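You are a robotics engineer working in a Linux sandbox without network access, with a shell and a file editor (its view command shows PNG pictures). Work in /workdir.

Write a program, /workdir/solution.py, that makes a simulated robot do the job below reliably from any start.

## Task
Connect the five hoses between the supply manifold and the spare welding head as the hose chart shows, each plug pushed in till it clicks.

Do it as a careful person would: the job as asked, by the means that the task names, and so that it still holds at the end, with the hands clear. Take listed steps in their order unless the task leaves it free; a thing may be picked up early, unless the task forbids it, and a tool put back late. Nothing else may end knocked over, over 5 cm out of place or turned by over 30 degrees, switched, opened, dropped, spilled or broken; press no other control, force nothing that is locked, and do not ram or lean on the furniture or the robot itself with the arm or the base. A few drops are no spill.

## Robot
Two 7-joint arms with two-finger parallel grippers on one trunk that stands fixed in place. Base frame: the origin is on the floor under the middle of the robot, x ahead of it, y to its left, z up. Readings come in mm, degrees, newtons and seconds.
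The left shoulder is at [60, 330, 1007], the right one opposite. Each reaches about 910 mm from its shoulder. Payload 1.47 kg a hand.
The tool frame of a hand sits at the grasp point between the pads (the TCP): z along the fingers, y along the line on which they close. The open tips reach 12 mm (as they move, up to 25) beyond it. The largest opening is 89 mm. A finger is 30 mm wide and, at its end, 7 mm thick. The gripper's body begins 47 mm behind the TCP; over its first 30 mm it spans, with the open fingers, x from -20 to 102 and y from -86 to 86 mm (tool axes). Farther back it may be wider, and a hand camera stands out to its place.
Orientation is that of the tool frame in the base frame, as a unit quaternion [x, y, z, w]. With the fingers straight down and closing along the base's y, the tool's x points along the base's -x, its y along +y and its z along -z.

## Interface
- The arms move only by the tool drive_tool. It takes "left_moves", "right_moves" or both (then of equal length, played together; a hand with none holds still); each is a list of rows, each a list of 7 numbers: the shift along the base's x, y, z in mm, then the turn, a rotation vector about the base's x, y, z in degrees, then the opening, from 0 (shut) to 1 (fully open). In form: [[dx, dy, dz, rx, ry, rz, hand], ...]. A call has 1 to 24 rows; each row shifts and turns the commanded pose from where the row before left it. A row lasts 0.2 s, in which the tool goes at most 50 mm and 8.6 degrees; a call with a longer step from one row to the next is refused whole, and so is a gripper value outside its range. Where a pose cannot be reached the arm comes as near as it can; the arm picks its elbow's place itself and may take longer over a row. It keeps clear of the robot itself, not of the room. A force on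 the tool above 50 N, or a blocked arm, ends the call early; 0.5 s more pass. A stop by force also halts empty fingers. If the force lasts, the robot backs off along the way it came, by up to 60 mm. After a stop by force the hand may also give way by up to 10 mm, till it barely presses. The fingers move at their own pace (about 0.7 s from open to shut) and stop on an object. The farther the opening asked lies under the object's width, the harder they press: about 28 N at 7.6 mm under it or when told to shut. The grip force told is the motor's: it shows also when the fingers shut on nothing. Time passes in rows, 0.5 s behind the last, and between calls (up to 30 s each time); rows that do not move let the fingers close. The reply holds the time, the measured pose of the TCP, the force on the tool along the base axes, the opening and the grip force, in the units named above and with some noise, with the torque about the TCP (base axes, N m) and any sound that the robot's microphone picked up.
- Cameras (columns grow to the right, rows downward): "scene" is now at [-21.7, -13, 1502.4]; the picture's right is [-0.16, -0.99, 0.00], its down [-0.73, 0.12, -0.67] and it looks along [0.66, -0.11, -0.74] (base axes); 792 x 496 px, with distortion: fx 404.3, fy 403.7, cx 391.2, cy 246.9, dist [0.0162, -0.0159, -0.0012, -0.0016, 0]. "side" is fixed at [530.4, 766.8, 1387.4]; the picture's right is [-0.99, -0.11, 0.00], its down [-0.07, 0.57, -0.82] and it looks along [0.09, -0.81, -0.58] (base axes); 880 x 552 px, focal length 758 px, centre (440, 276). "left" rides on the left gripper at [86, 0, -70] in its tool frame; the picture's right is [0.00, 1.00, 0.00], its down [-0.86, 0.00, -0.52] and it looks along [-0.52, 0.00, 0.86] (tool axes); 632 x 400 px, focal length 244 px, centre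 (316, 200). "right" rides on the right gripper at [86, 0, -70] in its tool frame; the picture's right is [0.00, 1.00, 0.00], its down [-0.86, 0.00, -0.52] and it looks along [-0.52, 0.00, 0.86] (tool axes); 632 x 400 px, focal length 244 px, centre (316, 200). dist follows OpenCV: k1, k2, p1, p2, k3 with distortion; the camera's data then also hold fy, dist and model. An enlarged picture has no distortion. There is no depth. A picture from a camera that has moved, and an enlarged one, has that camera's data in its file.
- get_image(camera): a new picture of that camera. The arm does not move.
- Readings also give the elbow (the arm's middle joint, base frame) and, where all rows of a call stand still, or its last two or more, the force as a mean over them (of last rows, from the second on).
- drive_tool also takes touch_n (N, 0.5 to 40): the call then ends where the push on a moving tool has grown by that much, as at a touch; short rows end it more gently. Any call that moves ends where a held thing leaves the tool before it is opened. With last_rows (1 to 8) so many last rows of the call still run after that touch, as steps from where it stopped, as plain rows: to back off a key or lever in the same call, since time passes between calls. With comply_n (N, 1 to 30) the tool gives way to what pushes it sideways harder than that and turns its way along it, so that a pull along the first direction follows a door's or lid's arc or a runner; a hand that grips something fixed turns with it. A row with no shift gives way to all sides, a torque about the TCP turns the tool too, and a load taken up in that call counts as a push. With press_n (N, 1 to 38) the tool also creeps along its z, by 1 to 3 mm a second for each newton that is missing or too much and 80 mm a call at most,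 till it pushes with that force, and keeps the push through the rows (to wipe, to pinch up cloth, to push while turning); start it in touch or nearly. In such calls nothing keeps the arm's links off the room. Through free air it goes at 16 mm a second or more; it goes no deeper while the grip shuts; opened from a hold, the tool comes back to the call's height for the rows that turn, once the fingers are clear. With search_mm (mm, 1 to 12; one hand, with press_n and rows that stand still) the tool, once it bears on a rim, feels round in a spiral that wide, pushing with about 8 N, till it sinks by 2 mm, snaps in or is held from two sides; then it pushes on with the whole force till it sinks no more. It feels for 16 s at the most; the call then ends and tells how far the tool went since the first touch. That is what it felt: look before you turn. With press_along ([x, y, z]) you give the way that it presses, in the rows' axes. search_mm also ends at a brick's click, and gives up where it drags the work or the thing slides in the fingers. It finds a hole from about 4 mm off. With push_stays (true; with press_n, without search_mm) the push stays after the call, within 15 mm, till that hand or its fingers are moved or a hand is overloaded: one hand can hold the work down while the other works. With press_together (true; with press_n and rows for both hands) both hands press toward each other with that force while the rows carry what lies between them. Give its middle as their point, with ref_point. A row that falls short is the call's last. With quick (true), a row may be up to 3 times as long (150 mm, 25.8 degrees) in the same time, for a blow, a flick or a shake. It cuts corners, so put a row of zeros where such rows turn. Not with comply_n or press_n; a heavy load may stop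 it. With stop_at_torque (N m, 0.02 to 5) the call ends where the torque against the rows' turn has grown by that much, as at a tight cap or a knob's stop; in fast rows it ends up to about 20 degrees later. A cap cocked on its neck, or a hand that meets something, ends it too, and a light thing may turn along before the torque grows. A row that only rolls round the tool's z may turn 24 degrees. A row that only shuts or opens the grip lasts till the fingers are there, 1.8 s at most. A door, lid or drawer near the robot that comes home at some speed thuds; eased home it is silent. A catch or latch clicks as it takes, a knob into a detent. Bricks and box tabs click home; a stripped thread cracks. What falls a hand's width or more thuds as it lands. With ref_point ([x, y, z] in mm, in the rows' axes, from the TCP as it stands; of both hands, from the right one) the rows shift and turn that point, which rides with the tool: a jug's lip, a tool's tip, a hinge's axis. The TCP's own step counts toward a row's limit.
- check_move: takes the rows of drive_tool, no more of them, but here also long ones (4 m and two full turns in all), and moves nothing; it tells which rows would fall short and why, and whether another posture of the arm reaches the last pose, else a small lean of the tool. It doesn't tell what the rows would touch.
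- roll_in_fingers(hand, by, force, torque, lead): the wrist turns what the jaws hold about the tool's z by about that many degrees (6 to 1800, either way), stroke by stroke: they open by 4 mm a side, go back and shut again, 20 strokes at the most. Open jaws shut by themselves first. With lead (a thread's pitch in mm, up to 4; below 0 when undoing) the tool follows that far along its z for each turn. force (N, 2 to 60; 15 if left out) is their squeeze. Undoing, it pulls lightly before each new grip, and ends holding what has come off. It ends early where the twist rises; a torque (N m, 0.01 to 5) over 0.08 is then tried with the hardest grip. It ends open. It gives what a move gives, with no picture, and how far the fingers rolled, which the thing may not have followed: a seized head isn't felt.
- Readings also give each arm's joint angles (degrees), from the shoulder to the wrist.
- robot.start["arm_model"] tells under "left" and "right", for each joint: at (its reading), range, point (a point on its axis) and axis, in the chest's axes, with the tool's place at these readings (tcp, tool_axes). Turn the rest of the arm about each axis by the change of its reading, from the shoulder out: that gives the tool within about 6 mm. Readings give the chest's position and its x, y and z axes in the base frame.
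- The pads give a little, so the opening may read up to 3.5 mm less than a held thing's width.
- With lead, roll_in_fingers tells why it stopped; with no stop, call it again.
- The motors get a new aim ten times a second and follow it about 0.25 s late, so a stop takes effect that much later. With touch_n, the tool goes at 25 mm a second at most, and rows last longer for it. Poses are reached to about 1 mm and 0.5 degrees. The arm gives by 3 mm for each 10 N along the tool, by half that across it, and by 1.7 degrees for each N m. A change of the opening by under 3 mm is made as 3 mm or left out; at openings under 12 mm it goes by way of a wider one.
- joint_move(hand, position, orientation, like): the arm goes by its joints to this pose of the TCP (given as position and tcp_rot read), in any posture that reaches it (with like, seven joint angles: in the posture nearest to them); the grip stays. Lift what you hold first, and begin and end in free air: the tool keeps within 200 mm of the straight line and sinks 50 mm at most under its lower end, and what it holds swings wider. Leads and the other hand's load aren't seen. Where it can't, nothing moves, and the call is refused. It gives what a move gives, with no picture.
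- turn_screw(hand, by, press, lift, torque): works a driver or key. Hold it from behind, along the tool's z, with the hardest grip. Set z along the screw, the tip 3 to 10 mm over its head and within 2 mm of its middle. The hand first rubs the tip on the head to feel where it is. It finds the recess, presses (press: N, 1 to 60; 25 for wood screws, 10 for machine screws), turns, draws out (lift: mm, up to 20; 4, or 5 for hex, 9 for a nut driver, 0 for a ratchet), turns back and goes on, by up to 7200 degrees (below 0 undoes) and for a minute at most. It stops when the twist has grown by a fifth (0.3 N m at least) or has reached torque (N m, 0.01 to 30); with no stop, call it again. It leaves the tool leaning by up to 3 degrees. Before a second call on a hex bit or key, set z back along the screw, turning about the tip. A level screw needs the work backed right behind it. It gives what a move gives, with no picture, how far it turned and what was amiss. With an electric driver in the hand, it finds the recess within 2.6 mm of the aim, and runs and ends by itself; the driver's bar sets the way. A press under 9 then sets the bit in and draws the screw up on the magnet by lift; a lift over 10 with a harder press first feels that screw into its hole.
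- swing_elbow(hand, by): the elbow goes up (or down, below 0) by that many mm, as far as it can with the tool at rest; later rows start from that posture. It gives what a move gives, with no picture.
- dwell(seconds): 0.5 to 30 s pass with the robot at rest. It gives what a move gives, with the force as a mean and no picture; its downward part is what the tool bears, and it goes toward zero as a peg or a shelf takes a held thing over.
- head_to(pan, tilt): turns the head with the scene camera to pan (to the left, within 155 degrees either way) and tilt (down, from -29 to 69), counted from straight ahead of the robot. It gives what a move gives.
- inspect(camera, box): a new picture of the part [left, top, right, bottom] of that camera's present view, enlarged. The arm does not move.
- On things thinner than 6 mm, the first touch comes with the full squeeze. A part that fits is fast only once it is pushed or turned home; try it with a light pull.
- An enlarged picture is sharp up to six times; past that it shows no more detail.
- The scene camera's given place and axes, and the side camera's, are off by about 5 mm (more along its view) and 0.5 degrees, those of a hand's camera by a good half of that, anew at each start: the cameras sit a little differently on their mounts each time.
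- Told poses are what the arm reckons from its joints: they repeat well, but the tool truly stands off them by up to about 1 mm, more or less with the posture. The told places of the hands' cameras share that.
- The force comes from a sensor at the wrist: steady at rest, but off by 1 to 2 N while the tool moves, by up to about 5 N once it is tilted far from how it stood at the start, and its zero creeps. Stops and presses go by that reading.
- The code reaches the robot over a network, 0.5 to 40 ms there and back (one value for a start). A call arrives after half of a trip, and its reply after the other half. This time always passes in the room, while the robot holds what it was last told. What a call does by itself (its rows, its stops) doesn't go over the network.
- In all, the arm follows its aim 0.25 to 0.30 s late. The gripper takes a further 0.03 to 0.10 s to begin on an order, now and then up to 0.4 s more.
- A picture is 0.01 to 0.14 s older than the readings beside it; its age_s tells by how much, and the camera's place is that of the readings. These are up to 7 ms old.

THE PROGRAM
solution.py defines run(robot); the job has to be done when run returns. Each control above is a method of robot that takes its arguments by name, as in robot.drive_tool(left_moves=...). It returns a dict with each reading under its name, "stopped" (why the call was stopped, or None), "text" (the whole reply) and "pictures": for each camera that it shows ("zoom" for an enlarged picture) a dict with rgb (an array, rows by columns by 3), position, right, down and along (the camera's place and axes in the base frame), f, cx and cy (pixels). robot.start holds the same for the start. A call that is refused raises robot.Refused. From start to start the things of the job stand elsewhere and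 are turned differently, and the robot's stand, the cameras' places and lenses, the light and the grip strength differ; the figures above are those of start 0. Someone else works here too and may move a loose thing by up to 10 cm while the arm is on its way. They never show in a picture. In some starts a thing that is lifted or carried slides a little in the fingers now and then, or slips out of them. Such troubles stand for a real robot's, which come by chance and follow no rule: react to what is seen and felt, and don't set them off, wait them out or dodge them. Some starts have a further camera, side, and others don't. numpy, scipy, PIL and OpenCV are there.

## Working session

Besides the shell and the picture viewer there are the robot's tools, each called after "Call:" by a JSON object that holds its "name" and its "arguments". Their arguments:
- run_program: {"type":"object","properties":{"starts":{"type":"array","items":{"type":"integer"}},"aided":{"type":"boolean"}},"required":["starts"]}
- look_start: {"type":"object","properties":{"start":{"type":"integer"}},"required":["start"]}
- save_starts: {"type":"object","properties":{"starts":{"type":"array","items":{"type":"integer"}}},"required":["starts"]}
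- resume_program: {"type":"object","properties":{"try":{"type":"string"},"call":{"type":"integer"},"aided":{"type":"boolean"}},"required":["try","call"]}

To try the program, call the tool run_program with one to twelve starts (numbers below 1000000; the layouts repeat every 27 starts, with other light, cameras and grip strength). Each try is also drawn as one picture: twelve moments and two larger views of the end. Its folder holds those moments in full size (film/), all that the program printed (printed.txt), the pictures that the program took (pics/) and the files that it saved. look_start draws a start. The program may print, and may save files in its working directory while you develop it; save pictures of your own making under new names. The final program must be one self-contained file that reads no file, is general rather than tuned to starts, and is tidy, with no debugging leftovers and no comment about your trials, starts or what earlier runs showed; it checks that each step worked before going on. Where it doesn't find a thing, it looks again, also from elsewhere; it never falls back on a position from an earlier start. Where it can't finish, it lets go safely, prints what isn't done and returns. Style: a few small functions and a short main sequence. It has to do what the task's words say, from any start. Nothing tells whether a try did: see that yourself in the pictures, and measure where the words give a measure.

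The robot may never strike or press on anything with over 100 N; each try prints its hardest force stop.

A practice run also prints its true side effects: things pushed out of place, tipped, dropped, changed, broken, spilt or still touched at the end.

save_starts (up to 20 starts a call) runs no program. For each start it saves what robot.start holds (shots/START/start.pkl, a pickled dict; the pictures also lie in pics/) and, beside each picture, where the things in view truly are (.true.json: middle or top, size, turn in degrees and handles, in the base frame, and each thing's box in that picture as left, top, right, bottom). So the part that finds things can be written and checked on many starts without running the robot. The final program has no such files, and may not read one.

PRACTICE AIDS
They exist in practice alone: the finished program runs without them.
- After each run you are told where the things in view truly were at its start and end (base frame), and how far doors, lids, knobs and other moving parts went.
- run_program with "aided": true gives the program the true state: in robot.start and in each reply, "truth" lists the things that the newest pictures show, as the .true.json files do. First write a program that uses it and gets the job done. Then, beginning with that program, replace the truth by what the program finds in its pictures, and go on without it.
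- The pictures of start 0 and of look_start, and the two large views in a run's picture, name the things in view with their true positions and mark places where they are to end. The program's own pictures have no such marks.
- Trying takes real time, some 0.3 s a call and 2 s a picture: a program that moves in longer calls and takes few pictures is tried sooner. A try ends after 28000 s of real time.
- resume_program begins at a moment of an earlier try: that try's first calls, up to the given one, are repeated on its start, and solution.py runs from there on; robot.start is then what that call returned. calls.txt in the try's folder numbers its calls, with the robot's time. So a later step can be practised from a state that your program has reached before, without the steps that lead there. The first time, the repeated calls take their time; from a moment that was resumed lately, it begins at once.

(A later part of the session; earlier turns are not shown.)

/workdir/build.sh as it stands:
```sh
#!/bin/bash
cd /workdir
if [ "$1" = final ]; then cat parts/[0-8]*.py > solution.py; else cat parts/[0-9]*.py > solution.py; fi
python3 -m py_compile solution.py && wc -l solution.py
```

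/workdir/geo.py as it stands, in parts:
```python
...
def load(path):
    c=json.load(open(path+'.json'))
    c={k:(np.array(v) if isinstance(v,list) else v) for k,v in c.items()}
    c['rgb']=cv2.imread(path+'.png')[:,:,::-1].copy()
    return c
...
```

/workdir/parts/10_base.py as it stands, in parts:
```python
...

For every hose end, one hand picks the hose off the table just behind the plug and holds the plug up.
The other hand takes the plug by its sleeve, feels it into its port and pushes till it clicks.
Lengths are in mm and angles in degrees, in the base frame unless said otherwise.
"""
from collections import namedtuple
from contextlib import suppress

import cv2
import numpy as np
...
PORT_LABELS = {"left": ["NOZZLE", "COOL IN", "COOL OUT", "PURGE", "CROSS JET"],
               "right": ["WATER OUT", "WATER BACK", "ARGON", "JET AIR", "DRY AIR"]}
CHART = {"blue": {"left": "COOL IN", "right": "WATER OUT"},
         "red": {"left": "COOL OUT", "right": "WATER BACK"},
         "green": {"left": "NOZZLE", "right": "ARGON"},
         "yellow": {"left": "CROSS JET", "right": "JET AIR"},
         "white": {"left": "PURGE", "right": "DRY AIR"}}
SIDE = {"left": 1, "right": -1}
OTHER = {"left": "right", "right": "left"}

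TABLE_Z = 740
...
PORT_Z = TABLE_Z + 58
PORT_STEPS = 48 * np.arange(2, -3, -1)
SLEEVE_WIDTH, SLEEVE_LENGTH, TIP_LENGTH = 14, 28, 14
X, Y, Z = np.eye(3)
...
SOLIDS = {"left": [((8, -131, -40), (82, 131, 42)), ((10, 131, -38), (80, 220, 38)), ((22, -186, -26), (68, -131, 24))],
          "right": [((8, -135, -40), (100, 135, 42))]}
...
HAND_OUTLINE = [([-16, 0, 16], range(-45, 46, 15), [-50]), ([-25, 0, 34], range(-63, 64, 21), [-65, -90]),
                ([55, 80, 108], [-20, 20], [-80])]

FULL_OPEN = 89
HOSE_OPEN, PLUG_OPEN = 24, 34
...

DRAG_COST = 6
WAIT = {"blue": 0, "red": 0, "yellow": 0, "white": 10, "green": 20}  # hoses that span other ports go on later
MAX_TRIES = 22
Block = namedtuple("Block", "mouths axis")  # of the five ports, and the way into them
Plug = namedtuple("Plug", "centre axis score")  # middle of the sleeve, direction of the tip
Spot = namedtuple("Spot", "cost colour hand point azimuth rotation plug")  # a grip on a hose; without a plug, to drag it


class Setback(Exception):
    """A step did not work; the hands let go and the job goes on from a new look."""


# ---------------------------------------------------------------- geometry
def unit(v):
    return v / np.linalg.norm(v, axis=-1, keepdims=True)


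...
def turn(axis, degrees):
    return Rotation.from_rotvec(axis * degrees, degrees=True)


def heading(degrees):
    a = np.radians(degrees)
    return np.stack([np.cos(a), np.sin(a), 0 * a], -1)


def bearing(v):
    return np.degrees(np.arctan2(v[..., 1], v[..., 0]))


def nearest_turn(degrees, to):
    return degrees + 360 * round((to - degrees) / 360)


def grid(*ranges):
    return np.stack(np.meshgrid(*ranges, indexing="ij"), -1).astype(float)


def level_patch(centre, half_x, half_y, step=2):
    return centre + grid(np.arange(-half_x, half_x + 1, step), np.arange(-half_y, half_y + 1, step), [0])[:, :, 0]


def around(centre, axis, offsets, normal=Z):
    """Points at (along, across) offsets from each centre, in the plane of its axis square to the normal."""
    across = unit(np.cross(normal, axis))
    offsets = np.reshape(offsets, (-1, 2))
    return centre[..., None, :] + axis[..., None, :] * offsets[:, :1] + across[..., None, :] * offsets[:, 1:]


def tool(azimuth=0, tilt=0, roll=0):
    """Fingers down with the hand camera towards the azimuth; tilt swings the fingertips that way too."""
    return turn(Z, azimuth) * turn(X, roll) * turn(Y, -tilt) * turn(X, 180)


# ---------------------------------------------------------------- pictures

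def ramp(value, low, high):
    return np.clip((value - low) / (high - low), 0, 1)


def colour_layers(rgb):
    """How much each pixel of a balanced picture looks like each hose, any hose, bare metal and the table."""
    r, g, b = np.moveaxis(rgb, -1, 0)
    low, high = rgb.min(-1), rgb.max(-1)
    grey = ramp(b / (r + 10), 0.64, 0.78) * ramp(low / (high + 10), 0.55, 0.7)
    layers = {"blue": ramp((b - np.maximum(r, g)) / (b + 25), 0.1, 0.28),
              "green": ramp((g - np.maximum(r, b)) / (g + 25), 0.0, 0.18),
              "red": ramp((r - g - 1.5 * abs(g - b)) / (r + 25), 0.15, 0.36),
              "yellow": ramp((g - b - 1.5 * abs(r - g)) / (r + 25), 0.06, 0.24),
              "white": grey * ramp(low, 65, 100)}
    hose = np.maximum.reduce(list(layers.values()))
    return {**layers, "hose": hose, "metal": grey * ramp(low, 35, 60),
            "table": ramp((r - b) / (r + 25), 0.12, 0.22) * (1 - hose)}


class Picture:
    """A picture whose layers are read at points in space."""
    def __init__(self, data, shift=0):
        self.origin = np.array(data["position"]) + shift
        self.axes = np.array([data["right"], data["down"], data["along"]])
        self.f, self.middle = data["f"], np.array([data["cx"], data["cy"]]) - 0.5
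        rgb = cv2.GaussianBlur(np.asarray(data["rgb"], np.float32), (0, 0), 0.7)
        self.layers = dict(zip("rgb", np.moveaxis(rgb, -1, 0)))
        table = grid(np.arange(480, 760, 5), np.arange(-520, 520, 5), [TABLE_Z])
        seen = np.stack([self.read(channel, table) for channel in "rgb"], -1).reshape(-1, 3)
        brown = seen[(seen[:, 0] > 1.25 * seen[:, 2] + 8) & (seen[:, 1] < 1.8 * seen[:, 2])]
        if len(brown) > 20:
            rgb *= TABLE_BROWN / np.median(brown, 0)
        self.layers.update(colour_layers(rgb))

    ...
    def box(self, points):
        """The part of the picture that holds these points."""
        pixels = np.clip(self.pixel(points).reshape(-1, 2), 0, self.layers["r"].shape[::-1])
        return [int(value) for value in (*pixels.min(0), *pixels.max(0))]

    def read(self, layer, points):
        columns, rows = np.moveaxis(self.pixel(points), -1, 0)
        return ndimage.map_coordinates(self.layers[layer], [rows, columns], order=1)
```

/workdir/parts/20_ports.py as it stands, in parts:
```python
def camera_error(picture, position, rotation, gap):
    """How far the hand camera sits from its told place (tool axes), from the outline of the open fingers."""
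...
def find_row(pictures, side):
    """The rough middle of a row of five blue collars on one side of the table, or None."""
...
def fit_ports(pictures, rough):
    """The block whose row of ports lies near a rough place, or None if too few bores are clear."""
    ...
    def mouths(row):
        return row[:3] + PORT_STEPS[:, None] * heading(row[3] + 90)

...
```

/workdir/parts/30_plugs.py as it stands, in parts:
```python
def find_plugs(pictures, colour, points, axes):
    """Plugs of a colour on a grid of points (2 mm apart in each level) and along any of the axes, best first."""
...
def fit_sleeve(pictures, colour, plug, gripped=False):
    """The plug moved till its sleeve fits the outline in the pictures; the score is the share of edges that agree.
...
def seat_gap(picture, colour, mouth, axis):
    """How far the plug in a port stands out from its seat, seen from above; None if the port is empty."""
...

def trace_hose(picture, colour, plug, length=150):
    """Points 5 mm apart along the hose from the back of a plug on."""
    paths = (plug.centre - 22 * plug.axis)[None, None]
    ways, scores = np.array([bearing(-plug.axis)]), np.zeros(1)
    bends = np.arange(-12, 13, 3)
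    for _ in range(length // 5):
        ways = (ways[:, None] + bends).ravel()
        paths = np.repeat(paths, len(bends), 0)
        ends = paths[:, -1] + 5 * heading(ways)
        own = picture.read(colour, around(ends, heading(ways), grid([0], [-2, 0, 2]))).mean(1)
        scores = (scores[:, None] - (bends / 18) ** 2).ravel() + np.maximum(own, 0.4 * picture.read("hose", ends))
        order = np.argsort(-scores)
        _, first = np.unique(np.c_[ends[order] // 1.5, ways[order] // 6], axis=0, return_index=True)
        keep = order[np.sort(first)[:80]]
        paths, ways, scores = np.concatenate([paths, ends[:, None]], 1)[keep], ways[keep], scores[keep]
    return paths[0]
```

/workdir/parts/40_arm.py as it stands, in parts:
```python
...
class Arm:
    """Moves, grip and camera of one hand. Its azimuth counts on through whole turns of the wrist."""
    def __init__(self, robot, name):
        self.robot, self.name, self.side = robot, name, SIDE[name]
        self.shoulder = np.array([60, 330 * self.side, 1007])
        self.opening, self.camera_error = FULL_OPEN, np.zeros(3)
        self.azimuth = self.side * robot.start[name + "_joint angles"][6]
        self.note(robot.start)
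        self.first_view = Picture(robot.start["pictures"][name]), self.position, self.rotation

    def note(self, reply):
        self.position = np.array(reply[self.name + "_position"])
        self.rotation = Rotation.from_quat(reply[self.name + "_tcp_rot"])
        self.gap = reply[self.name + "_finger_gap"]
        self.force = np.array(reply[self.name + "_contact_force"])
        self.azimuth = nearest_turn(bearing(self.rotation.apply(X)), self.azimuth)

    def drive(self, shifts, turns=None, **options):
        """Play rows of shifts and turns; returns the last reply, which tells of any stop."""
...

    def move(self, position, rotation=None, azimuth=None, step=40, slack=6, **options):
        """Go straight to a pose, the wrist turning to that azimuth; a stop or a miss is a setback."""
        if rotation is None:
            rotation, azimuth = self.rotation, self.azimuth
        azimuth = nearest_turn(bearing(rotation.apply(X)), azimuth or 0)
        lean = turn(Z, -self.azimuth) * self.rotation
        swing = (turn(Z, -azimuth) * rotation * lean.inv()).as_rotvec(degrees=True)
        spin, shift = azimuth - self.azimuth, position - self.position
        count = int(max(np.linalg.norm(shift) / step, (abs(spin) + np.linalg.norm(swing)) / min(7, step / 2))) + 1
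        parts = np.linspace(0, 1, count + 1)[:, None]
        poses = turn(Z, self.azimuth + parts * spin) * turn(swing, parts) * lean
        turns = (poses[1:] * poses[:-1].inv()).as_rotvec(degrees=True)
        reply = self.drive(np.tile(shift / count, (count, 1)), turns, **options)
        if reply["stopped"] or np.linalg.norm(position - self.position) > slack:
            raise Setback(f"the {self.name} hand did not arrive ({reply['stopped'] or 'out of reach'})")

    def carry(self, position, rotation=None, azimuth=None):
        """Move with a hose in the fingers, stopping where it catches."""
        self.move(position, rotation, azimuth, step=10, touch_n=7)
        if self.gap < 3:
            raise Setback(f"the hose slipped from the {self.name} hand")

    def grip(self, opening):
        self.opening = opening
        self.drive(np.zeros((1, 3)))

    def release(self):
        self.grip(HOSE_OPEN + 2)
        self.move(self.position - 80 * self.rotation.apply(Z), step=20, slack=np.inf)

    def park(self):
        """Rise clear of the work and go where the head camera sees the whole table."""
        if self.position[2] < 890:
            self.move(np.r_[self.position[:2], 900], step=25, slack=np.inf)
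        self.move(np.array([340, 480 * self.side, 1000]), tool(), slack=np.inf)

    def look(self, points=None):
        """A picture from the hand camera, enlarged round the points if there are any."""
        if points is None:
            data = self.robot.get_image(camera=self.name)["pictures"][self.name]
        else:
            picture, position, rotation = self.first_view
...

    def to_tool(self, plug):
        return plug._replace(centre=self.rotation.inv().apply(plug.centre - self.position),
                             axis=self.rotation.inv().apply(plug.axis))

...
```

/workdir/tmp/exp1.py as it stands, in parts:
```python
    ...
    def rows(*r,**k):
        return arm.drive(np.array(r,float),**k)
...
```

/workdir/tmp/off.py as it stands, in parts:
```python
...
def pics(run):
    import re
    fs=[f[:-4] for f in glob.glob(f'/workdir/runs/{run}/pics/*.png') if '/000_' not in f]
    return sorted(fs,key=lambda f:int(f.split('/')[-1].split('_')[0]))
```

```bash
cd /workdir && cp -r parts old/parts_v2 && python3 - <<'E'
def sub(f,a,b):
    s=open(f).read(); assert s.count(a)==1,(f,a,s.count(a)); open(f,'w').write(s.replace(a,b))
def cut(f,a,b,new=''):
    s=open(f).read(); i=s.index(a); j=s.index(b,i) if b else len(s); open(f,'w').write(s[:i]+new+s[j:])
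f='parts/10_base.py'
cut(f,'For every hose end','Lengths are','''For every hose end, one hand takes the plug off the table by its sleeve, feels it into its port and pushes till it
clicks. A plug that lies badly is first drawn into the open by its hose.
''')
sub(f,'from contextlib import suppress\n','from contextlib import suppress\nfrom itertools import product\n')
sub(f,'OTHER = {"left": "right", "right": "left"}\n','SHOULDER = {"left": np.array([60, 330, 1007]), "right": np.array([60, -330, 1007])}\n')
sub(f,'SLEEVE_WIDTH, SLEEVE_LENGTH, TIP_LENGTH = 14, 28, 14','HOSE_WIDTH, SLEEVE_WIDTH, SLEEVE_LENGTH, TIP_LENGTH = 6, 14, 28, 14')
cut(f,'FULL_OPEN = 89','DRAG_COST','''FULL_OPEN, GRIP_OPEN = 89, 25
FINGER_WIDTH, FINGER_REACH = 30, 25  # the latter of the nearly shut fingertips beyond the TCP
WRIST_BEHIND, WRIST_ASIDE, ARM_LENGTH = 247, 76, 635  # the wrist from the TCP, and at most from the shoulder
CAMERA_MOUNT = np.array([86.0, 0.0, -70.0])
REST_POSTURE = [-20, -32, -6, 140, -3, 71, -25]
TILTS = (12, 25)  # of the fingers on a level plug: the first holds better, the second reaches farther

''')
cut(f,'Spot = namedtuple','\n\n\nclass Setback','''Spot = namedtuple("Spot", "cost colour hand tips rotation plug port", defaults=[None, None])  # no port: a grip to drag''')
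sub(f,'''# ---------------------------------------------------------------- pictures
''','''def sleeve_grip(plug, tilt):
    """Place of the fingertips and turn of the tool on a lying plug; the front of the sleeve stays free."""
    azimuth, half = bearing(plug.axis), FINGER_WIDTH / 2 * heading(tilt)
    return plug.centre + (11 - half[0]) * heading(azimuth) + (half[1] - SLEEVE_WIDTH / 2) * Z, tool(azimuth, tilt)


def tcp(tips, rotation):
    return tips - FINGER_REACH * rotation.apply(Z)


def reach_cost(hand, position, rotation):
    """Grows as the arm has to stretch for this pose of the TCP, without bound where it cannot."""
    fingers = rotation.apply(Z)
    wrist = position - WRIST_BEHIND * fingers - SHOULDER[hand]
    stretch = np.hypot(wrist @ fingers, np.linalg.norm(np.cross(wrist, fingers)) - WRIST_ASIDE)
    return max(0, 2 + (stretch - ARM_LENGTH) / 30) if stretch < ARM_LENGTH else np.inf


def port_pose(hand, mouth, axis, held):
    """The pose that puts the tip of a held plug at a port's mouth; for a far port the hand rolls about the plug."""
    upright = tool(bearing(axis))
    upright = Rotation.align_vectors([axis], [upright.apply(held.axis)])[0] * upright
    for roll in (0, 10, 20, 30):
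        rotation = turn(axis, -SIDE[hand] * roll) * upright
        position = mouth - (SLEEVE_LENGTH / 2 + TIP_LENGTH) * axis - rotation.apply(held.centre)
        if reach_cost(hand, position, rotation) < 0.5:
            break
    return position, rotation


def to_tool(plug, position, rotation):
    return plug._replace(centre=rotation.inv().apply(plug.centre - position), axis=rotation.inv().apply(plug.axis))


def to_base(plug, position, rotation):
    return plug._replace(centre=position + rotation.apply(plug.centre), axis=rotation.apply(plug.axis))


# ---------------------------------------------------------------- pictures
''')
sub(f,'''def colour_layers(rgb):
    """How much each pixel of a balanced picture looks like each hose, any hose, bare metal and the table."""''','''def colour_layers(rgb, glare, spread):
    """How much each pixel of a balanced picture looks like each hose, any hose, bare metal and the table.

    Yellow fades where it is overexposed, so it spreads by some pixels into yellowish glare.
    """''')
sub(f,'''              "yellow": ramp((g - b - 1.5 * abs(r - g)) / (r + 25), 0.06, 0.24),
              "white": grey * ramp(low, 65, 100)}
''','''              "yellow": ramp((g - b - 1.5 * abs(r - g)) / (r + 25), 0.06, 0.24)}
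    layers["yellow"] = np.maximum(layers["yellow"], glare * ndimage.maximum_filter(layers["yellow"], spread))
    layers["white"] = grey * ramp(low, 65, 100) * (1 - layers["yellow"])
''')
sub(f,'''        table = grid(np.arange(480''','''        glare = ramp(rgb[..., 1], 235, 248) * ramp(rgb[..., 1] - rgb[..., 2], 4, 14)
        table = grid(np.arange(480''')
sub(f,'colour_layers(rgb))','colour_layers(rgb, glare, int(12 * self.f / (self.origin[2] - TABLE_Z))))')
cut('parts/30_plugs.py','\n\ndef trace_hose',None,'''

def find_hose(picture, colour, points):
    """Places on a grid of points (2 mm apart) where the hose lies free, each with its direction."""
    ridge = ndimage.gaussian_filter(picture.read(colour, points), 1.5)
    crest = (ridge == ndimage.maximum_filter(ridge, (1, 5))) | (ridge == ndimage.maximum_filter(ridge, (5, 1)))
    centres, ways = np.broadcast_arrays(points[crest & (ridge > 0.45) & (ridge < 0.95), None], heading(np.arange(0, 180, 7.5)))
    scores = (picture.read(colour, around(centres, ways, grid(np.arange(-12, 13, 4), [-2, 2]))).mean(-1)
              * picture.read("table", around(centres, ways, grid([-10, 0, 10], [-11, 11]))).mean(-1))
    pieces = np.flatnonzero(scores.max(1, initial=0) > 0.6)
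    return [(centres[i, 0], ways[i, scores[i].argmax()]) for i in pieces[::len(pieces) // 60 + 1]]
''')
f='parts/40_arm.py'
sub(f,"        self.shoulder = np.array([60, 330 * self.side, 1007])\n","")
sub(f,'''        self.force = np.array(reply[self.name + "_contact_force"])\n''','''        self.joints = np.array(reply[self.name + "_joint angles"])\n''')
sub(f,'''    def move(self, position, rotation=None, azimuth=None, step=40, slack=6, **options):
        """Go straight to a pose, the wrist turning to that azimuth; a stop or a miss is a setback."""
        if rotation is None:
            rotation, azimuth = self.rotation, self.azimuth
        azimuth = nearest_turn(bearing(rotation.apply(X)), azimuth or 0)
''','''    def move(self, position, rotation=None, step=40, slack=6, **options):
        """Go straight to a pose, the wrist turning the way that its range allows; a stop or a miss is a setback."""
        if rotation is None:
            rotation, azimuth = self.rotation, self.azimuth
        else:
            azimuth = wrist_azimuth(self.name, position, rotation)[0]
''')
cut(f,'    def carry','    def grip','''    def carry(self, position, rotation=None):
        """Move with a hose or a plug in the fingers, stopping where it catches."""
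        self.move(position, rotation, step=10, touch_n=7)
        if self.gap < 3:
            raise Setback(f"the hose slipped from the {self.name} hand")

''')
sub(f,'HOSE_OPEN + 2','GRIP_OPEN')
sub(f,'''tool(), slack=np.inf)
''','''tool(), slack=np.inf)
        if abs(self.joints - REST_POSTURE).max() > 45:
            with suppress(self.robot.Refused):
                self.note(self.robot.joint_move(hand=self.name, position=self.position.tolist(),
                                                orientation=tool().as_quat().tolist(), like=REST_POSTURE))
                self.azimuth = 0
''')
cut(f,'\n    def to_tool',None,'')
sub('parts/10_base.py','''def port_pose(''','''def wrist_azimuth(hand, position, rotation):
    """The azimuth of a pose as the wrist reaches it, and how far that is from the middle of the wrist's range."""
    middle = bearing(position - SHOULDER[hand]) - 22 * SIDE[hand]
    azimuth = nearest_turn(bearing(rotation.apply(X)), middle)
    return azimuth, abs(azimuth - middle)


def port_pose(''')
E
cat > parts/50_cell.py <<'E'


# ---------------------------------------------------------------- the table and where to grip

class Bench:
    """The two blocks, which ports are filled, and the search for places to grip."""

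    def __init__(self, blocks):
        self.blocks = blocks
        self.outline = np.concatenate([grid(*part).reshape(-1, 3) for part in HAND_OUTLINE])
        self.filled = set()  # (colour, block) of the ports that have their plug in them
        self.tried = []  # spots that have not led to a connection

    def port(self, colour, side):
        block = self.blocks[side]
        return block.mouths[PORT_LABELS[side].index(CHART[colour][side])], block.axis

    def open_sides(self, colour):
        return [side for side in SIDE if (colour, side) not in self.filled]

    def solid(self, points, margin):
        """Whether any of the points lies in a block or in a connected plug."""
        boxes = [(block.mouths[2], block.axis, box) for side, block in self.blocks.items() for box in SOLIDS[side]]
        boxes += [(*self.port(*end), ((-40, -7, -7), (8, 7, 7))) for end in self.filled]
        for origin, axis, (low, high) in boxes:
            local = (points - origin) @ np.array([axis, [-axis[1], axis[0], 0], Z]).T
            if ((local > np.subtract(low, margin)) & (local < np.add(high, margin))).all(-1).any():
                return True
        return False

    def hidden(self, picture, point):
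        return self.solid(point + np.arange(0, 200, 3)[:, None] * unit(picture.origin - point), 2)

    def pose_cost(self, hand, tips, rotation):
        """What it costs the arm and the wrist to put the fingertips there; infinite if the hand has no room."""
        position = tcp(tips, rotation)
        if self.solid(tips + rotation.apply(self.outline), 5):
            return np.inf
        return reach_cost(hand, position, rotation) + max(0, wrist_azimuth(hand, position, rotation)[1] - 140) / 20

    def port_cost(self, colour, side, hand, tilt):
        tips, rotation = sleeve_grip(Plug(0 * X, X, 1), tilt)
        held = to_tool(Plug(0 * X, X, 1), tcp(tips, rotation), rotation)
        return reach_cost(hand, *port_pose(hand, *self.port(colour, side), held)) + (side != hand)

    def hands(self, colour):
        """The hands that reach all open ports of a hose."""
        return [hand for hand in SIDE
                if all(self.port_cost(colour, side, hand, TILTS[-1]) < np.inf for side in self.open_sides(colour))]

    def rate(self, picture, colour, hand, tips, rotation, width):
        """The spot for gripping something of that width, dearer where other things lie under the fingers."""
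        across = np.outer([1, -1], np.linspace(width / 2 + 4, GRIP_OPEN / 2 + 9, 4)).ravel()
        pads = around(np.r_[tips[:2], TABLE_Z + 3], unit(rotation.apply(X) * [1, 1, 0]), grid(np.arange(-18, 19, 3), across))
        clutter = np.maximum(picture.read("hose", pads), picture.read("metal", pads)).mean()
        repeats = sum(3 if np.linalg.norm(spot.tips - tips) < 30 else 0.7 for spot in self.tried if spot.colour == colour)
        cost = 30 * clutter + 8 * (1 - picture.read("table", pads).mean()) + repeats + self.pose_cost(hand, tips, rotation)
        return Spot(cost, colour, hand, tips, rotation)

    def sleeve_spots(self, picture, colour, plugs):
        """Grips on loose plugs, each with the port to take it to."""
        for plug, hand, tilt in product(plugs, self.hands(colour), TILTS):
            spot = self.rate(picture, colour, hand, *sleeve_grip(plug, tilt), SLEEVE_WIDTH)
            for side in self.open_sides(colour):
                cost = spot.cost + self.port_cost(colour, side, hand, tilt) + tilt / 15 + 10 * max(0, 1 - plug.score)
                yield spot._replace(cost=cost, plug=plug, port=side)

    def drag_spots(self, picture, colour, plugs, pieces):
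        """Grips on the hose, best a little behind a plug; near a block the hand leans back."""
        fixed = [self.port(*end)[0] for end in self.filled if end[0] == colour]
        drags = sum(spot.colour == colour and spot.port is None for spot in self.tried)
        for point, way in pieces:
            misses = [np.linalg.norm(plug.centre - 70 * plug.axis - point) for plug in plugs]
            plug = plugs[np.argmin(misses)] if min(misses, default=np.inf) < 35 else None
            extra = DRAG_COST + 2 * drags + min([200, *misses]) / 50 \
                + sum(max(0, 200 - np.linalg.norm(point - mouth)) / 15 for mouth in fixed)
            for hand, azimuth in product(SIDE, bearing(way) + np.array([0, 180])):
                for lean in (0, 8, 15):
                    rotation = turn(Y, -lean) * tool(azimuth)
                    tips = np.r_[point[:2], TABLE_Z + abs(rotation.as_matrix()[2, :2]) @ [FINGER_WIDTH / 2, GRIP_OPEN / 2 + 7]]
                    if self.pose_cost(hand, tips, rotation) < np.inf:
                        spot = self.rate(picture, colour, hand, tips, rotation, HOSE_WIDTH)
                        yield spot._replace(cost=spot.cost + extra + (lean / 10) ** 2, plug=plug)
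                        break

    def spots(self, pictures, colour, area):
        plugs = [[plug for plug in find_plugs([picture], colour, area + 7 * Z, heading(np.arange(0, 360, 7.5)))
                  if not self.hidden(picture, plug.centre)] for picture in pictures]
        found = [spot for picture, seen in zip(pictures, plugs) for spot in self.sleeve_spots(picture, colour, seen)]
        if min([spot.cost for spot in found], default=np.inf) > DRAG_COST:
            for picture in pictures:
                pieces = [piece for piece in find_hose(picture, colour, area + 3 * Z) if not self.hidden(picture, piece[0])]
                found += self.drag_spots(picture, colour, sum(plugs, []), pieces)
        return [spot for spot in found if spot.cost < np.inf]

    def best_spot(self, pictures):
        """The cheapest spot on the hoses still to do, a hose that is half done first; None if there is none."""
        area = level_patch(np.array([660, 0, TABLE_Z]), 220, 560)
        spots = [spot for colour in CHART if self.open_sides(colour) for spot in self.spots(pictures, colour, area)]
        return min(spots, key=lambda spot: spot.cost + WAIT[spot.colour] + 6 * len(self.open_sides(spot.colour)), default=None)

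    def open_place(self, pictures, spot):
        """Where to put the fingertips and how to turn them so that the dragged plug lies free and within reach."""
        plug = spot.plug or Plug(np.r_[spot.tips[:2], TABLE_Z + 7], X, 0)
        hands, azimuth = self.hands(spot.colour), bearing(spot.rotation.apply(X))
        choices = []
        for place in grid(np.arange(570, 651, 20), np.arange(-440, 441, 20), [TABLE_Z + 7]).reshape(-1, 3):
            distance = np.linalg.norm(place - plug.centre)
            free = np.max([picture.read("table", level_patch(place, 36, 36, 4)) for picture in pictures], 0).mean()
            for spin in (0, -45, 45, -90, 90) if spot.plug else (0,):
                tips, rotation = place + turn(Z, spin).apply(spot.tips - plug.centre), tool(azimuth + spin)
                grip = sleeve_grip(Plug(place, turn(Z, spin).apply(plug.axis), 0), TILTS[-1])
                cost = distance / 60 + 4 * (distance < 60) + 20 * (1 - free) + abs(spin) / 45 + max(0, 540 - tips[0]) / 8 \
                    + min(self.pose_cost(spot.hand, tips, rotation), 20) \
                    + min([20] + [self.pose_cost(hand, *grip) for hand in hands]) * bool(spot.plug)
                choices.append((cost, tips, rotation))
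        return min(choices, key=lambda choice: choice[0])[1:]
E
cat > parts/60_steps.py <<'E'


# ---------------------------------------------------------------- steps

def scene_pictures(robot, boxes, shifts):
    return [Picture(robot.inspect(camera="scene", box=box)["pictures"]["zoom"], shift) for box, shift in zip(boxes, shifts)]


def look_down(arm, camera, points=None):
    """Put the hand camera at a place, looking straight down past the open fingers, and take a picture."""
    rotation, arm.opening = tool(0, 30), FULL_OPEN
    arm.move(camera - rotation.apply(CAMERA_MOUNT), rotation, slack=np.inf)
    return arm.look(points)


def measure_block(arm, scene):
    """Calibrate the hand camera on the fingers and find the ports on this hand's side; None if they are not seen."""
    rough = find_row(scene, arm.side)
    for x, y in ((600, 200), (640, 280), (560, 120)):
        picture = look_down(arm, np.array([x, y * arm.side, PORT_Z + 230]))
        arm.camera_error = camera_error(picture, arm.position, arm.rotation, arm.gap)
        rough = find_row([picture], arm.side) if rough is None else rough
        if rough is None:
            continue
        pictures = [look_down(arm, rough + [-105, aside, 175], level_patch(rough, 40, 125, 5)) for aside in (-50, 50)]
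        block, rough = fit_ports(pictures, rough), None
        if block is not None:
            return block
    return None


def confirm_spot(bench, arm, spot):
    """Look at a spot from straight above; returns the best grip that this hand has near it."""
    centre = np.r_[spot.tips[:2], TABLE_Z]
    picture = look_down(arm, np.array([max(centre[0], 560), centre[1], TABLE_Z + 250]))
    near = [seen for seen in bench.spots([picture], spot.colour, level_patch(centre, 150, 200))
            if seen.hand == spot.hand and seen.cost < spot.cost + 6]
    if not near:
        raise Setback(f"no place to grip the {spot.colour} hose where it was seen")
    return min(near, key=lambda seen: seen.cost + np.linalg.norm(seen.tips - spot.tips) / 50)


def measure_plug(arm, spot):
    """Find a loose plug in space from two places above it, with the hand turned as it will grip."""
    rough = spot.plug
    across = np.cross(Z, rough.axis)
    across *= np.sign(across @ (SHOULDER[arm.name] - rough.centre))
    arm.opening, pictures = FULL_OPEN, []
    for aside in (100, 0):
        arm.move(tcp(spot.tips, spot.rotation) + 115 * Z - 30 * rough.axis + aside * across, spot.rotation, slack=np.inf)
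        pictures.append(arm.look(level_patch(rough.centre, 50, 50, 10) + [[[[0, 0, 0]]], [[[0, 0, 30]]]]))
    space = rough.centre + grid(np.arange(-30, 31, 2), np.arange(-30, 31, 2), np.arange(-3, 46, 3))
    angles = grid(np.arange(-15, 46, 15), bearing(rough.axis) + np.arange(-15, 16, 7.5)).reshape(-1, 2)
    plugs = find_plugs(pictures, spot.colour, space, Rotation.from_euler("yz", angles, degrees=True).apply(X))
    plug = fit_sleeve(pictures, spot.colour, min(plugs, key=lambda plug: np.linalg.norm(plug.centre - rough.centre), default=rough))
    if plug.score < 0.5 or plug.axis @ rough.axis < 0.8:
        raise Setback(f"the {spot.colour} plug is not where it was seen")
    return plug


def lower_fingers(arm, tips, rotation):
    """Bring the half open fingers down to a place, or onto the table if they meet it there."""
    position = tcp(tips, rotation)
    arm.opening = GRIP_OPEN
    arm.move(np.r_[position[:2], TABLE_Z + 130], rotation)
    arm.move(position + 45 * Z, rotation, step=20, touch_n=7)
    way = position + 4 * Z - arm.position
    arm.drive(np.r_[np.tile(way / 12, (12, 1)), np.tile(-0.7 * Z, (12, 1))], touch_n=4)
    if arm.position[2] > position[2] + 4.5:
        raise Setback(f"something lies under the {arm.name} hand")


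def take_plug(arm, spot):
    """Grip a loose plug by its sleeve; returns the plug in the tool's axes."""
    plug = measure_plug(arm, spot)
    lying = plug._replace(centre=np.r_[plug.centre[:2], max(plug.centre[2] - 3, TABLE_Z + SLEEVE_WIDTH / 2)])
    lower_fingers(arm, *sleeve_grip(lying, np.degrees(np.arccos(-spot.rotation.apply(Z)[2]))))
    arm.grip(0)
    if not 12 < arm.gap < 15.5:
        raise Setback(f"the fingers closed to {arm.gap} mm instead of on the {spot.colour} plug")
    held = to_tool(plug, arm.position, arm.rotation)
    return Plug(held.centre * [1, 0, 1], unit(held.axis * [1, 0, 1]), held.score)


def drag_hose(arm, spot, tips, rotation):
    """Grip the hose at a spot and lay it down with the fingertips at another place."""
    lower_fingers(arm, spot.tips, spot.rotation)
    arm.move(arm.position - 9 * abs(spot.rotation.apply(Y)[2]) * Z)  # the lower finger of a leaning hand rises as it shuts
    arm.grip(0)
    if not 3.5 < arm.gap < 13:
        raise Setback(f"the fingers closed to {arm.gap} mm instead of on the {spot.colour} hose")
    position = np.r_[tips[:2], TABLE_Z + FINGER_REACH]
    arm.carry(arm.position + 25 * Z)
    arm.carry(position + 25 * Z, rotation)
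    arm.carry(position + 10 * Z)


def recheck_plug(arm, colour, held):
    """Where the plug sits in the fingers now, in the tool's axes."""
    was = to_base(held, arm.position, arm.rotation)
    seen = fit_sleeve([arm.look(level_patch(was.centre, 26, 26))], colour, was, gripped=True)
    if seen.score < 0.5 or arm.gap < 11:
        raise Setback(f"the {colour} plug is not seen in the fingers")
    return to_tool(seen, arm.position, arm.rotation)


def enter_port(arm, colour, held, mouth, axis):
    """Carry the plug to its port and feel its tip in."""
    position, rotation = port_pose(arm.name, mouth, axis, held)
    arm.carry(np.r_[min(arm.position[0], position[0] - 20), arm.position[1], arm.position[2] + 25])
    arm.carry(np.r_[arm.position[:2], position[2] + 40])
    arm.carry(position - 25 * axis + 50 * Z, rotation)
    arm.carry(position - 20 * axis, rotation)
    for _ in range(3):
        held = recheck_plug(arm, colour, held)
        position = mouth - (SLEEVE_LENGTH / 2 + TIP_LENGTH) * axis - rotation.apply(held.centre)
        arm.move(position - 6 * axis, rotation, step=5)
        arm.move(position - 2 * axis, rotation, step=2)
        arm.drive(np.tile(axis, (14, 1)), touch_n=9)
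        if (arm.position - position) @ axis < 3.5:
            arm.drive(np.zeros((2, 3)), press_n=12, search_mm=5, press_along=axis.tolist())
        offset = arm.position - position
        if offset @ axis > 3.5 and np.linalg.norm(np.cross(offset, axis)) < 7:
            return
        arm.move(arm.position - 20 * axis, step=5)
    raise Setback(f"the {colour} plug does not find its port")


def push_home(arm, axis):
    """Push the plug on and tell whether it clicked. The push leans upwards since the wrist bends down under it."""
    return "snap" in arm.drive(np.zeros((12, 3)), press_n=30, press_along=unit(axis + 0.3 * Z).tolist())["text"]


def seat_plugs(bench, arm, colours):
    """Look at these ports from above, note which are filled, and push in the plugs that stand out."""
    block = bench.blocks[arm.name]
    for last_look in (False, False, True):
        picture = look_down(arm, block.mouths[2] - 30 * block.axis + 200 * Z, level_patch(block.mouths[2] - 20 * X, 35, 115, 5))
        gaps = {colour: seat_gap(picture, colour, *bench.port(colour, arm.name)) for colour in colours}
        bench.filled -= {(colour, arm.name) for colour in colours}
        bench.filled |= {(colour, arm.name) for colour in colours if gaps[colour] is not None}
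        loose = [colour for colour in colours if (gaps[colour] or 0) > (2.7 if last_look else 1.5)]
        if last_look or not loose:
            arm.park()
            return loose
        for colour in loose:
            mouth, axis = bench.port(colour, arm.name)
            rotation = tool(bearing(axis), TILTS[0])
            ferrule = tcp(mouth - (gaps[colour] + SLEEVE_LENGTH + 17) * axis - 9 * Z, rotation)
            arm.opening = GRIP_OPEN
            arm.move(ferrule + 50 * Z, rotation, step=25)
            arm.move(ferrule, step=8)
            arm.grip(0)
            if arm.gap > 7:
                push_home(arm, axis)
            arm.release()


def let_go(arm):
    """Lay down what the hand holds, clear of the blocks, and park it."""
    if arm.opening == 0 and arm.gap > 3 and arm.position[2] > TABLE_Z + 45:
        place = np.array([np.clip(arm.position[0], 580, 630), arm.position[1], TABLE_Z + 38])
        with suppress(Setback):
            arm.carry(np.r_[place[:2], arm.position[2]], tool(arm.azimuth, TILTS[-1]))
            arm.carry(place)
    with suppress(Setback):
        if arm.opening == 0:
            arm.release()
        arm.park()


def work_on(bench, arms, spot, scene):
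    """Connect the plug at a spot, or drag its hose to a better place."""
    arm, colour = arms[spot.hand], spot.colour
    bench.tried.append(spot)
    spot = bench.tried[-1] = confirm_spot(bench, arm, spot)
    if spot.port is None:
        drag_hose(arm, spot, *bench.open_place(scene, spot))
        let_go(arm)
        return
    mouth, axis = bench.port(colour, spot.port)
    enter_port(arm, colour, take_plug(arm, spot), mouth, axis)
    clicked = push_home(arm, axis)
    bench.filled.add((colour, spot.port))
    bench.tried = [earlier for earlier in bench.tried if earlier.colour != colour]
    arm.release()
    arm.park()
    if not clicked:
        seat_plugs(bench, arms[spot.port], [colour])


def run(robot):
    arms = {hand: Arm(robot, hand) for hand in SIDE}
    for arm in arms.values():
        arm.park()
    robot.head_to(pan=0, tilt=50)
    view = Picture(robot.get_image(camera="scene")["pictures"]["scene"])
    boxes = [view.box(level_patch(np.array([660, 260 * side, TABLE_Z]), 220, 320, 20)) for side in SIDE.values()]
    scene = scene_pictures(robot, boxes, [0, 0])
    blocks, shifts = {}, []
    for hand, arm in arms.items():
        blocks[hand] = measure_block(arm, scene)
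        arm.park()
        if blocks[hand] is None:
            print(f"not done: no hose is connected, since the ports on the {hand} are not seen")
            return
        seen = fit_ports(scene, blocks[hand].mouths[2])
        shifts.append(0 if seen is None else blocks[hand].mouths[2] - seen.mouths[2])
    bench = Bench(blocks)
    for _ in range(MAX_TRIES):
        try:
            scene = scene_pictures(robot, boxes, shifts)
            spot = bench.best_spot(scene)
            if spot is not None:
                work_on(bench, arms, spot, scene)
            elif not any([seat_plugs(bench, arm, CHART) for arm in arms.values()]) and len(bench.filled) == 2 * len(CHART):
                print("all five hoses are connected")
                return
        except (Setback, robot.Refused) as setback:
            print("setback:", setback)
            for arm in arms.values():
                let_go(arm)
    for colour in CHART:
        for side in bench.open_sides(colour):
            print(f"not done: {colour} hose to {CHART[colour][side]}")
E
cat > parts/90_dev.py <<'E'


# ======== dev logging ========
import time as _time, builtins as _b
np.set_printoptions(precision=2, suppress=True, linewidth=200)
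_T0 = _time.time(); _N = [0]; _CLK = [0]; _P = [0]; _F = open('log.txt', 'w'); _TR = [[]]
def print(*a):
    _b.print(*a, file=_F, flush=True)
    if str(a[0]).startswith(('END', 'all five')): _b.print(*a)
def _fmt(v):
    if isinstance(v, Plug): return 'Plug(%s yaw%.1f pitch%.1f %.2f)' % (v.centre.round(1), bearing(v.axis), np.degrees(np.arcsin(v.axis[2])), v.score)
    if isinstance(v, Spot): return 'Spot(%.1f %s %s->%s %s az%.0f tilt%.0f %s)' % (v.cost, v.colour, v.hand, v.port or 'DRAG', v.tips[:2].round(), bearing(v.rotation.apply(X)), np.degrees(np.arccos(min(1, -v.rotation.apply(Z)[2]))), _fmt(v.plug))
    if isinstance(v, Block): return 'Block(%s yaw %.2f)' % (v.mouths[2], bearing(v.axis))
    if isinstance(v, Rotation): return 'az%.0f' % bearing(v.apply(X))
    if isinstance(v, (list, tuple)): return '[' + ', '.join(map(_fmt, v)) + ']'
    return str(v)
def _log(*a): print('  #%d t%.0f' % (_N[0], _CLK[0]), *a)
def _wrap(owner, name):
    f = getattr(owner, name) if owner else globals()[name]
    def g(*a, **k):
        r = f(*a, **k); extra = ''
        if name == 'fit_sleeve' and _TR[0]:
            t = min(_TR[0], key=lambda t: np.linalg.norm(np.array(t['centre']) - r.centre))
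            extra = 'ERR %s tilt %s' % ((r.centre + 6 * r.axis - t['centre']).round(1), t.get('tilt'))
        _log(name, '->', _fmt(r), extra); return r
    setattr(owner, name, g) if owner else globals().__setitem__(name, g)
for _n in 'camera_error fit_ports confirm_spot fit_sleeve take_plug recheck_plug push_home seat_gap'.split(): _wrap(None, _n)
_wrap(Bench, 'best_spot'); _wrap(Bench, 'open_place')
class _Robot:
    def __init__(s, r): s.r = r; s.start = r.start
    def __getattr__(s, n):
        if n == 'Refused': return s.r.Refused
        def f(**k):
            try: r = getattr(s.r, n)(**k)
            except s.r.Refused as e:
                _log('REFUSED', n, e); raise
            _N[0] += 1; _CLK[0] = r.get('clock', _CLK[0])
            extra = [l[:110].replace('the force on the tool changed by as much as was asked','TOUCH') for l in r['text'].split('\n') if l and not l.startswith(('left_', 'right_', 'chest', 'head pan', 'clock', 'left joints', 'right joints'))]
            if any('heard' in e and 'snap' not in e for e in extra): _log('SOUND', extra)
            if n == 'drive_tool':
                h = 'left' if 'left_moves' in k else 'right'; rows = np.array(k[h + '_moves'])
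                print('      .%d t%.0f %s n%d d%s %s-> %s F%s gap%.1f q%s %s' % (_N[0], _CLK[0], h[0], len(rows), rows[:, :3].sum(0).round(1), 'T%s ' % k['touch_n'] if 'touch_n' in k else 'P%s ' % k['press_n'] if 'press_n' in k else '',
                      r[h + '_position'], r[h + '_contact_force'], r[h + '_finger_gap'], np.round(r[h + '_joint angles']).astype(int).tolist(), extra or ''))
            elif n == 'joint_move':
                print('      .%d t%.0f joint_move %s q%s %s' % (_N[0], _CLK[0], k['hand'], np.round(r[k['hand'] + '_joint angles']).astype(int).tolist(), extra or ''))
            else:
                _TR[0] = [t for t in r.get('truth', []) if t['name'].endswith('plug')]
                T = [(t['name'][0], t['centre'], t.get('tilt')) for t in _TR[0] if abs(t['centre'][2] - 747) > 3 and not (t['centre'][0] == 718 and t['centre'][2] == 798)]
                print('      .%d %s %s' % (_N[0], n, k.get('camera')), 'p%d' % _P[0] if n in ('inspect', 'get_image') else '', T or '')
                _P[0] += n in ('inspect', 'get_image')
            return r
        return f
_run = run
def run(robot):
    _run(_Robot(robot)); print('END calls', _N[0], 'clock', _CLK[0], 'real', round(_time.time() - _T0))
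E
cat > tmp/f.py <<'E'
from off import *
import time
np.set_printoptions(precision=1,suppress=True,linewidth=200)
blocks={'left':Block(np.array([725.5,220,798])+PORT_STEPS[:,None]*Y,X),'right':Block(np.array([725.5,-160,798])+PORT_STEPS[:,None]*Y,X)}
b=Bench(blocks)
for c in CHART: print(c,b.hands(c),{(s[0],h[0],t):round(b.port_cost(c,s,h,t),1) for s in SIDE for h in SIDE for t in TILTS if b.port_cost(c,s,h,t)<99})
for s in (2,3,4,7,8,14,17,19):
    P=pics(f'012_start{s}')
    Zs=[Picture(load(p)) for p in P[1:3]]
    sh=[blocks[h].mouths[2]-fit_ports(Zs,blocks[h].mouths[2]).mouths[2] for h in SIDE];print(s)
    Zs=[Picture(load(p),k) for p,k in zip(P[1:3],sh)]
    area = level_patch(np.array([660, 0, TABLE_Z]), 220, 560)
    for c in CHART:
        t=time.time()
        S=b.spots(Zs,c,area)
        if not S: print('   ',c,'NONE');continue
        m=min(S,key=lambda x:x.cost)
        o=b.open_place(Zs,m) if m.port is None else None
        print('   ',c,'%.1f'%m.cost,m.hand,m.port,m.tips,round(bearing(m.rotation.apply(X))),round(np.degrees(np.arccos(min(1,-m.rotation.apply(Z)[2])))),m.plug and m.plug.centre,o and (o[0],round(bearing(o[1].apply(X)))),'%.1fs'%(time.time()-t))
E
./build.sh && python3 tmp/f.py
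```

```text
827 solution.py
blue ['left'] {('l', 'l', 12): 0, ('l', 'l', 25): 0, ('r', 'l', 12): np.float64(1.2), ('r', 'l', 25): np.float64(1.2), ('r', 'r', 12): 0, ('r', 'r', 25): 0}
red ['left', 'right'] {('l', 'l', 12): 0, ('l', 'l', 25): 0, ('l', 'r', 25): np.float64(2.3), ('r', 'l', 12): np.float64(1.4), ('r', 'l', 25): np.float64(1.4), ('r', 'r', 12): 0, ('r', 'r', 25): 0}
green ['left'] {('l', 'l', 12): 0, ('l', 'l', 25): 0, ('r', 'l', 12): np.float64(2.2), ('r', 'l', 25): np.float64(1.1), ('r', 'r', 12): 0, ('r', 'r', 25): 0}
yellow ['left', 'right'] {('l', 'l', 12): 0, ('l', 'l', 25): 0, ('l', 'r', 12): np.float64(1.6), ('l', 'r', 25): 1, ('r', 'l', 25): np.float64(2.1), ('r', 'r', 12): 0, ('r', 'r', 25): 0}
white ['right'] {('l', 'l', 12): 0, ('l', 'l', 25): 0, ('l', 'r', 12): np.float64(2.4), ('l', 'r', 25): np.float64(1.3), ('r', 'r', 12): 0, ('r', 'r', 25): 0}
2
    blue 9.7 left None [642. 214. 740.] -68 0 None (array([590., 180., 740.]), -68) 0.3s
    red 4.4 left left [595.5  14.4 743.1] 83 12 [596.  18. 747.] None 0.2s
    green 10.0 left None [674.  298.  742.7] 90 8 None (array([610. , 320. , 742.7]), 90) 0.3s
    yellow 5.4 right right [ 656.  -103.7  743.1] 90 12 [ 656. -100.  747.] None 0.1s
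    white 5.7 right right [ 617.2 -438.2  743.1] -150 12 [ 614. -440.  747.] None 0.1s
3
    blue 8.9 left None [670. 114. 740.] 165 0 None (array([570.,  80., 740.]), 165) 0.2s
    red 4.2 right right [647.8 -67.2 743.1] 120 12 [646. -64. 747.] None 0.1s
    green 5.5 left left [549.5 149.6 743.1] -83 12 [550. 146. 747.] None 0.0s
    yellow 5.7 right right [632.   44.3 743.1] 90 12 [632.  48. 747.] None 0.0s
    white 5.3 right right [ 588.9 -407.8  743.1] -142 12 [ 586. -410.  747.] None 0.1s
4
    blue 9.4 left None [664.   10.  742.4] 8 8 None (array([570. , 160. , 742.4]), 8) 0.3s
    red 5.9 right right [633.4 -83.4 743.1] 112 12 [632. -80. 747.] None 0.1s
    green 6.4 left None [652. 104. 740.] 60 0 [614.  32. 747.] (array([608., 232., 740.]), 60) 0.4s
    yellow 2.9 left left [580.2 -41.2 743.1] 60 12 [582. -38. 747.] None 0.0s
    white 5.1 right right [ 597.5 -449.   743.1] -165 12 [ 594. -450.  747.] None 0.1s
7
    blue 4.9 left left [607.5 117.6 743.1] -83 12 [608. 114. 747.] None 0.1s
    red 4.5 left left [606.6  12.6 743.1] 68 12 [608.  16. 747.] None 0.1s
    green 2.9 left left [509.  195.5 743.1] -105 12 [508. 192. 747.] None 0.0s
    yellow 8.8 right None [ 652. -220.  740.] 68 0 None (array([ 650., -300.,  740.]), 68) 0.3s
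    white 1.3 right right [ 557.5 -383.   743.1] 165 12 [ 554. -382.  747.] None 0.1s
8
    blue 4.6 left left [645.  157.5 743.1] -105 12 [644. 154. 747.] None 0.1s
    red 4.4 left left [543.   24.5 743.1] 75 12 [544.  28. 747.] None 0.2s
    green 4.4 left left [545.4 199.4 743.1] -112 12 [544. 196. 747.] None 0.0s
    yellow 4.8 right right [654.   50.3 743.1] 90 12 [654.  54. 747.] None 0.1s
    white 5.9 right right [ 639.4 -456.6  743.1] -158 12 [ 636. -458.  747.] None 0.1s
14
    blue 5.1 left left [632.2 129.2 743.1] -60 12 [634. 126. 747.] None 0.1s
    red 13.6 right None [ 676.  -134.   746.1] 112 15 None (array([570. , -60. , 746.1]), 112) 0.3s
    green 3.7 left left [517.4  85.4 743.1] -112 12 [516.  82. 747.] None 0.0s
    yellow 5.2 right right [621.   32.5 743.1] 105 12 [620.  36. 747.] None 0.1s
    white 2.4 right right [ 591.7 -390.   743.1] 180 12 [ 588. -390.  747.] None 0.1s
17
    blue 11.6 left None [682. 282. 745.] 90 15 [682. 208. 747.] (array([650., 214., 745.]), 90) 0.5s
    red 13.0 right None [ 676.  -112.   746.3] 119 15 None (array([630. , -20. , 746.3]), 119) 0.3s
    green 6.3 left left [564.2 194.9 743.1] -128 12 [562. 192. 747.] None 0.1s
    yellow 2.4 right right [545.4 -97.4 743.1] 112 12 [544. -94. 747.] None 0.0s
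    white 3.9 right right [ 551.5 -389.   743.1] -165 12 [ 548. -390.  747.] None 0.1s
19
    blue 6.9 left left [615.5 183.6 743.1] -83 12 [616. 180. 747.] None 0.2s
    red 4.8 right right [638.   44.3 743.1] 90 12 [638.  48. 747.] None 0.1s
    green 4.5 left left [523.5  59.6 743.1] -83 12 [524.  56. 747.] None 0.0s
    yellow 11.1 right None [ 680.  -216.   745.9] -105 15 None (array([ 630. , -180. ,  745.9]), -105) 0.3s
    white 5.4 right right [ 585.4 -420.6  743.1] -158 12 [ 582. -422.  747.] None 0.1s
```

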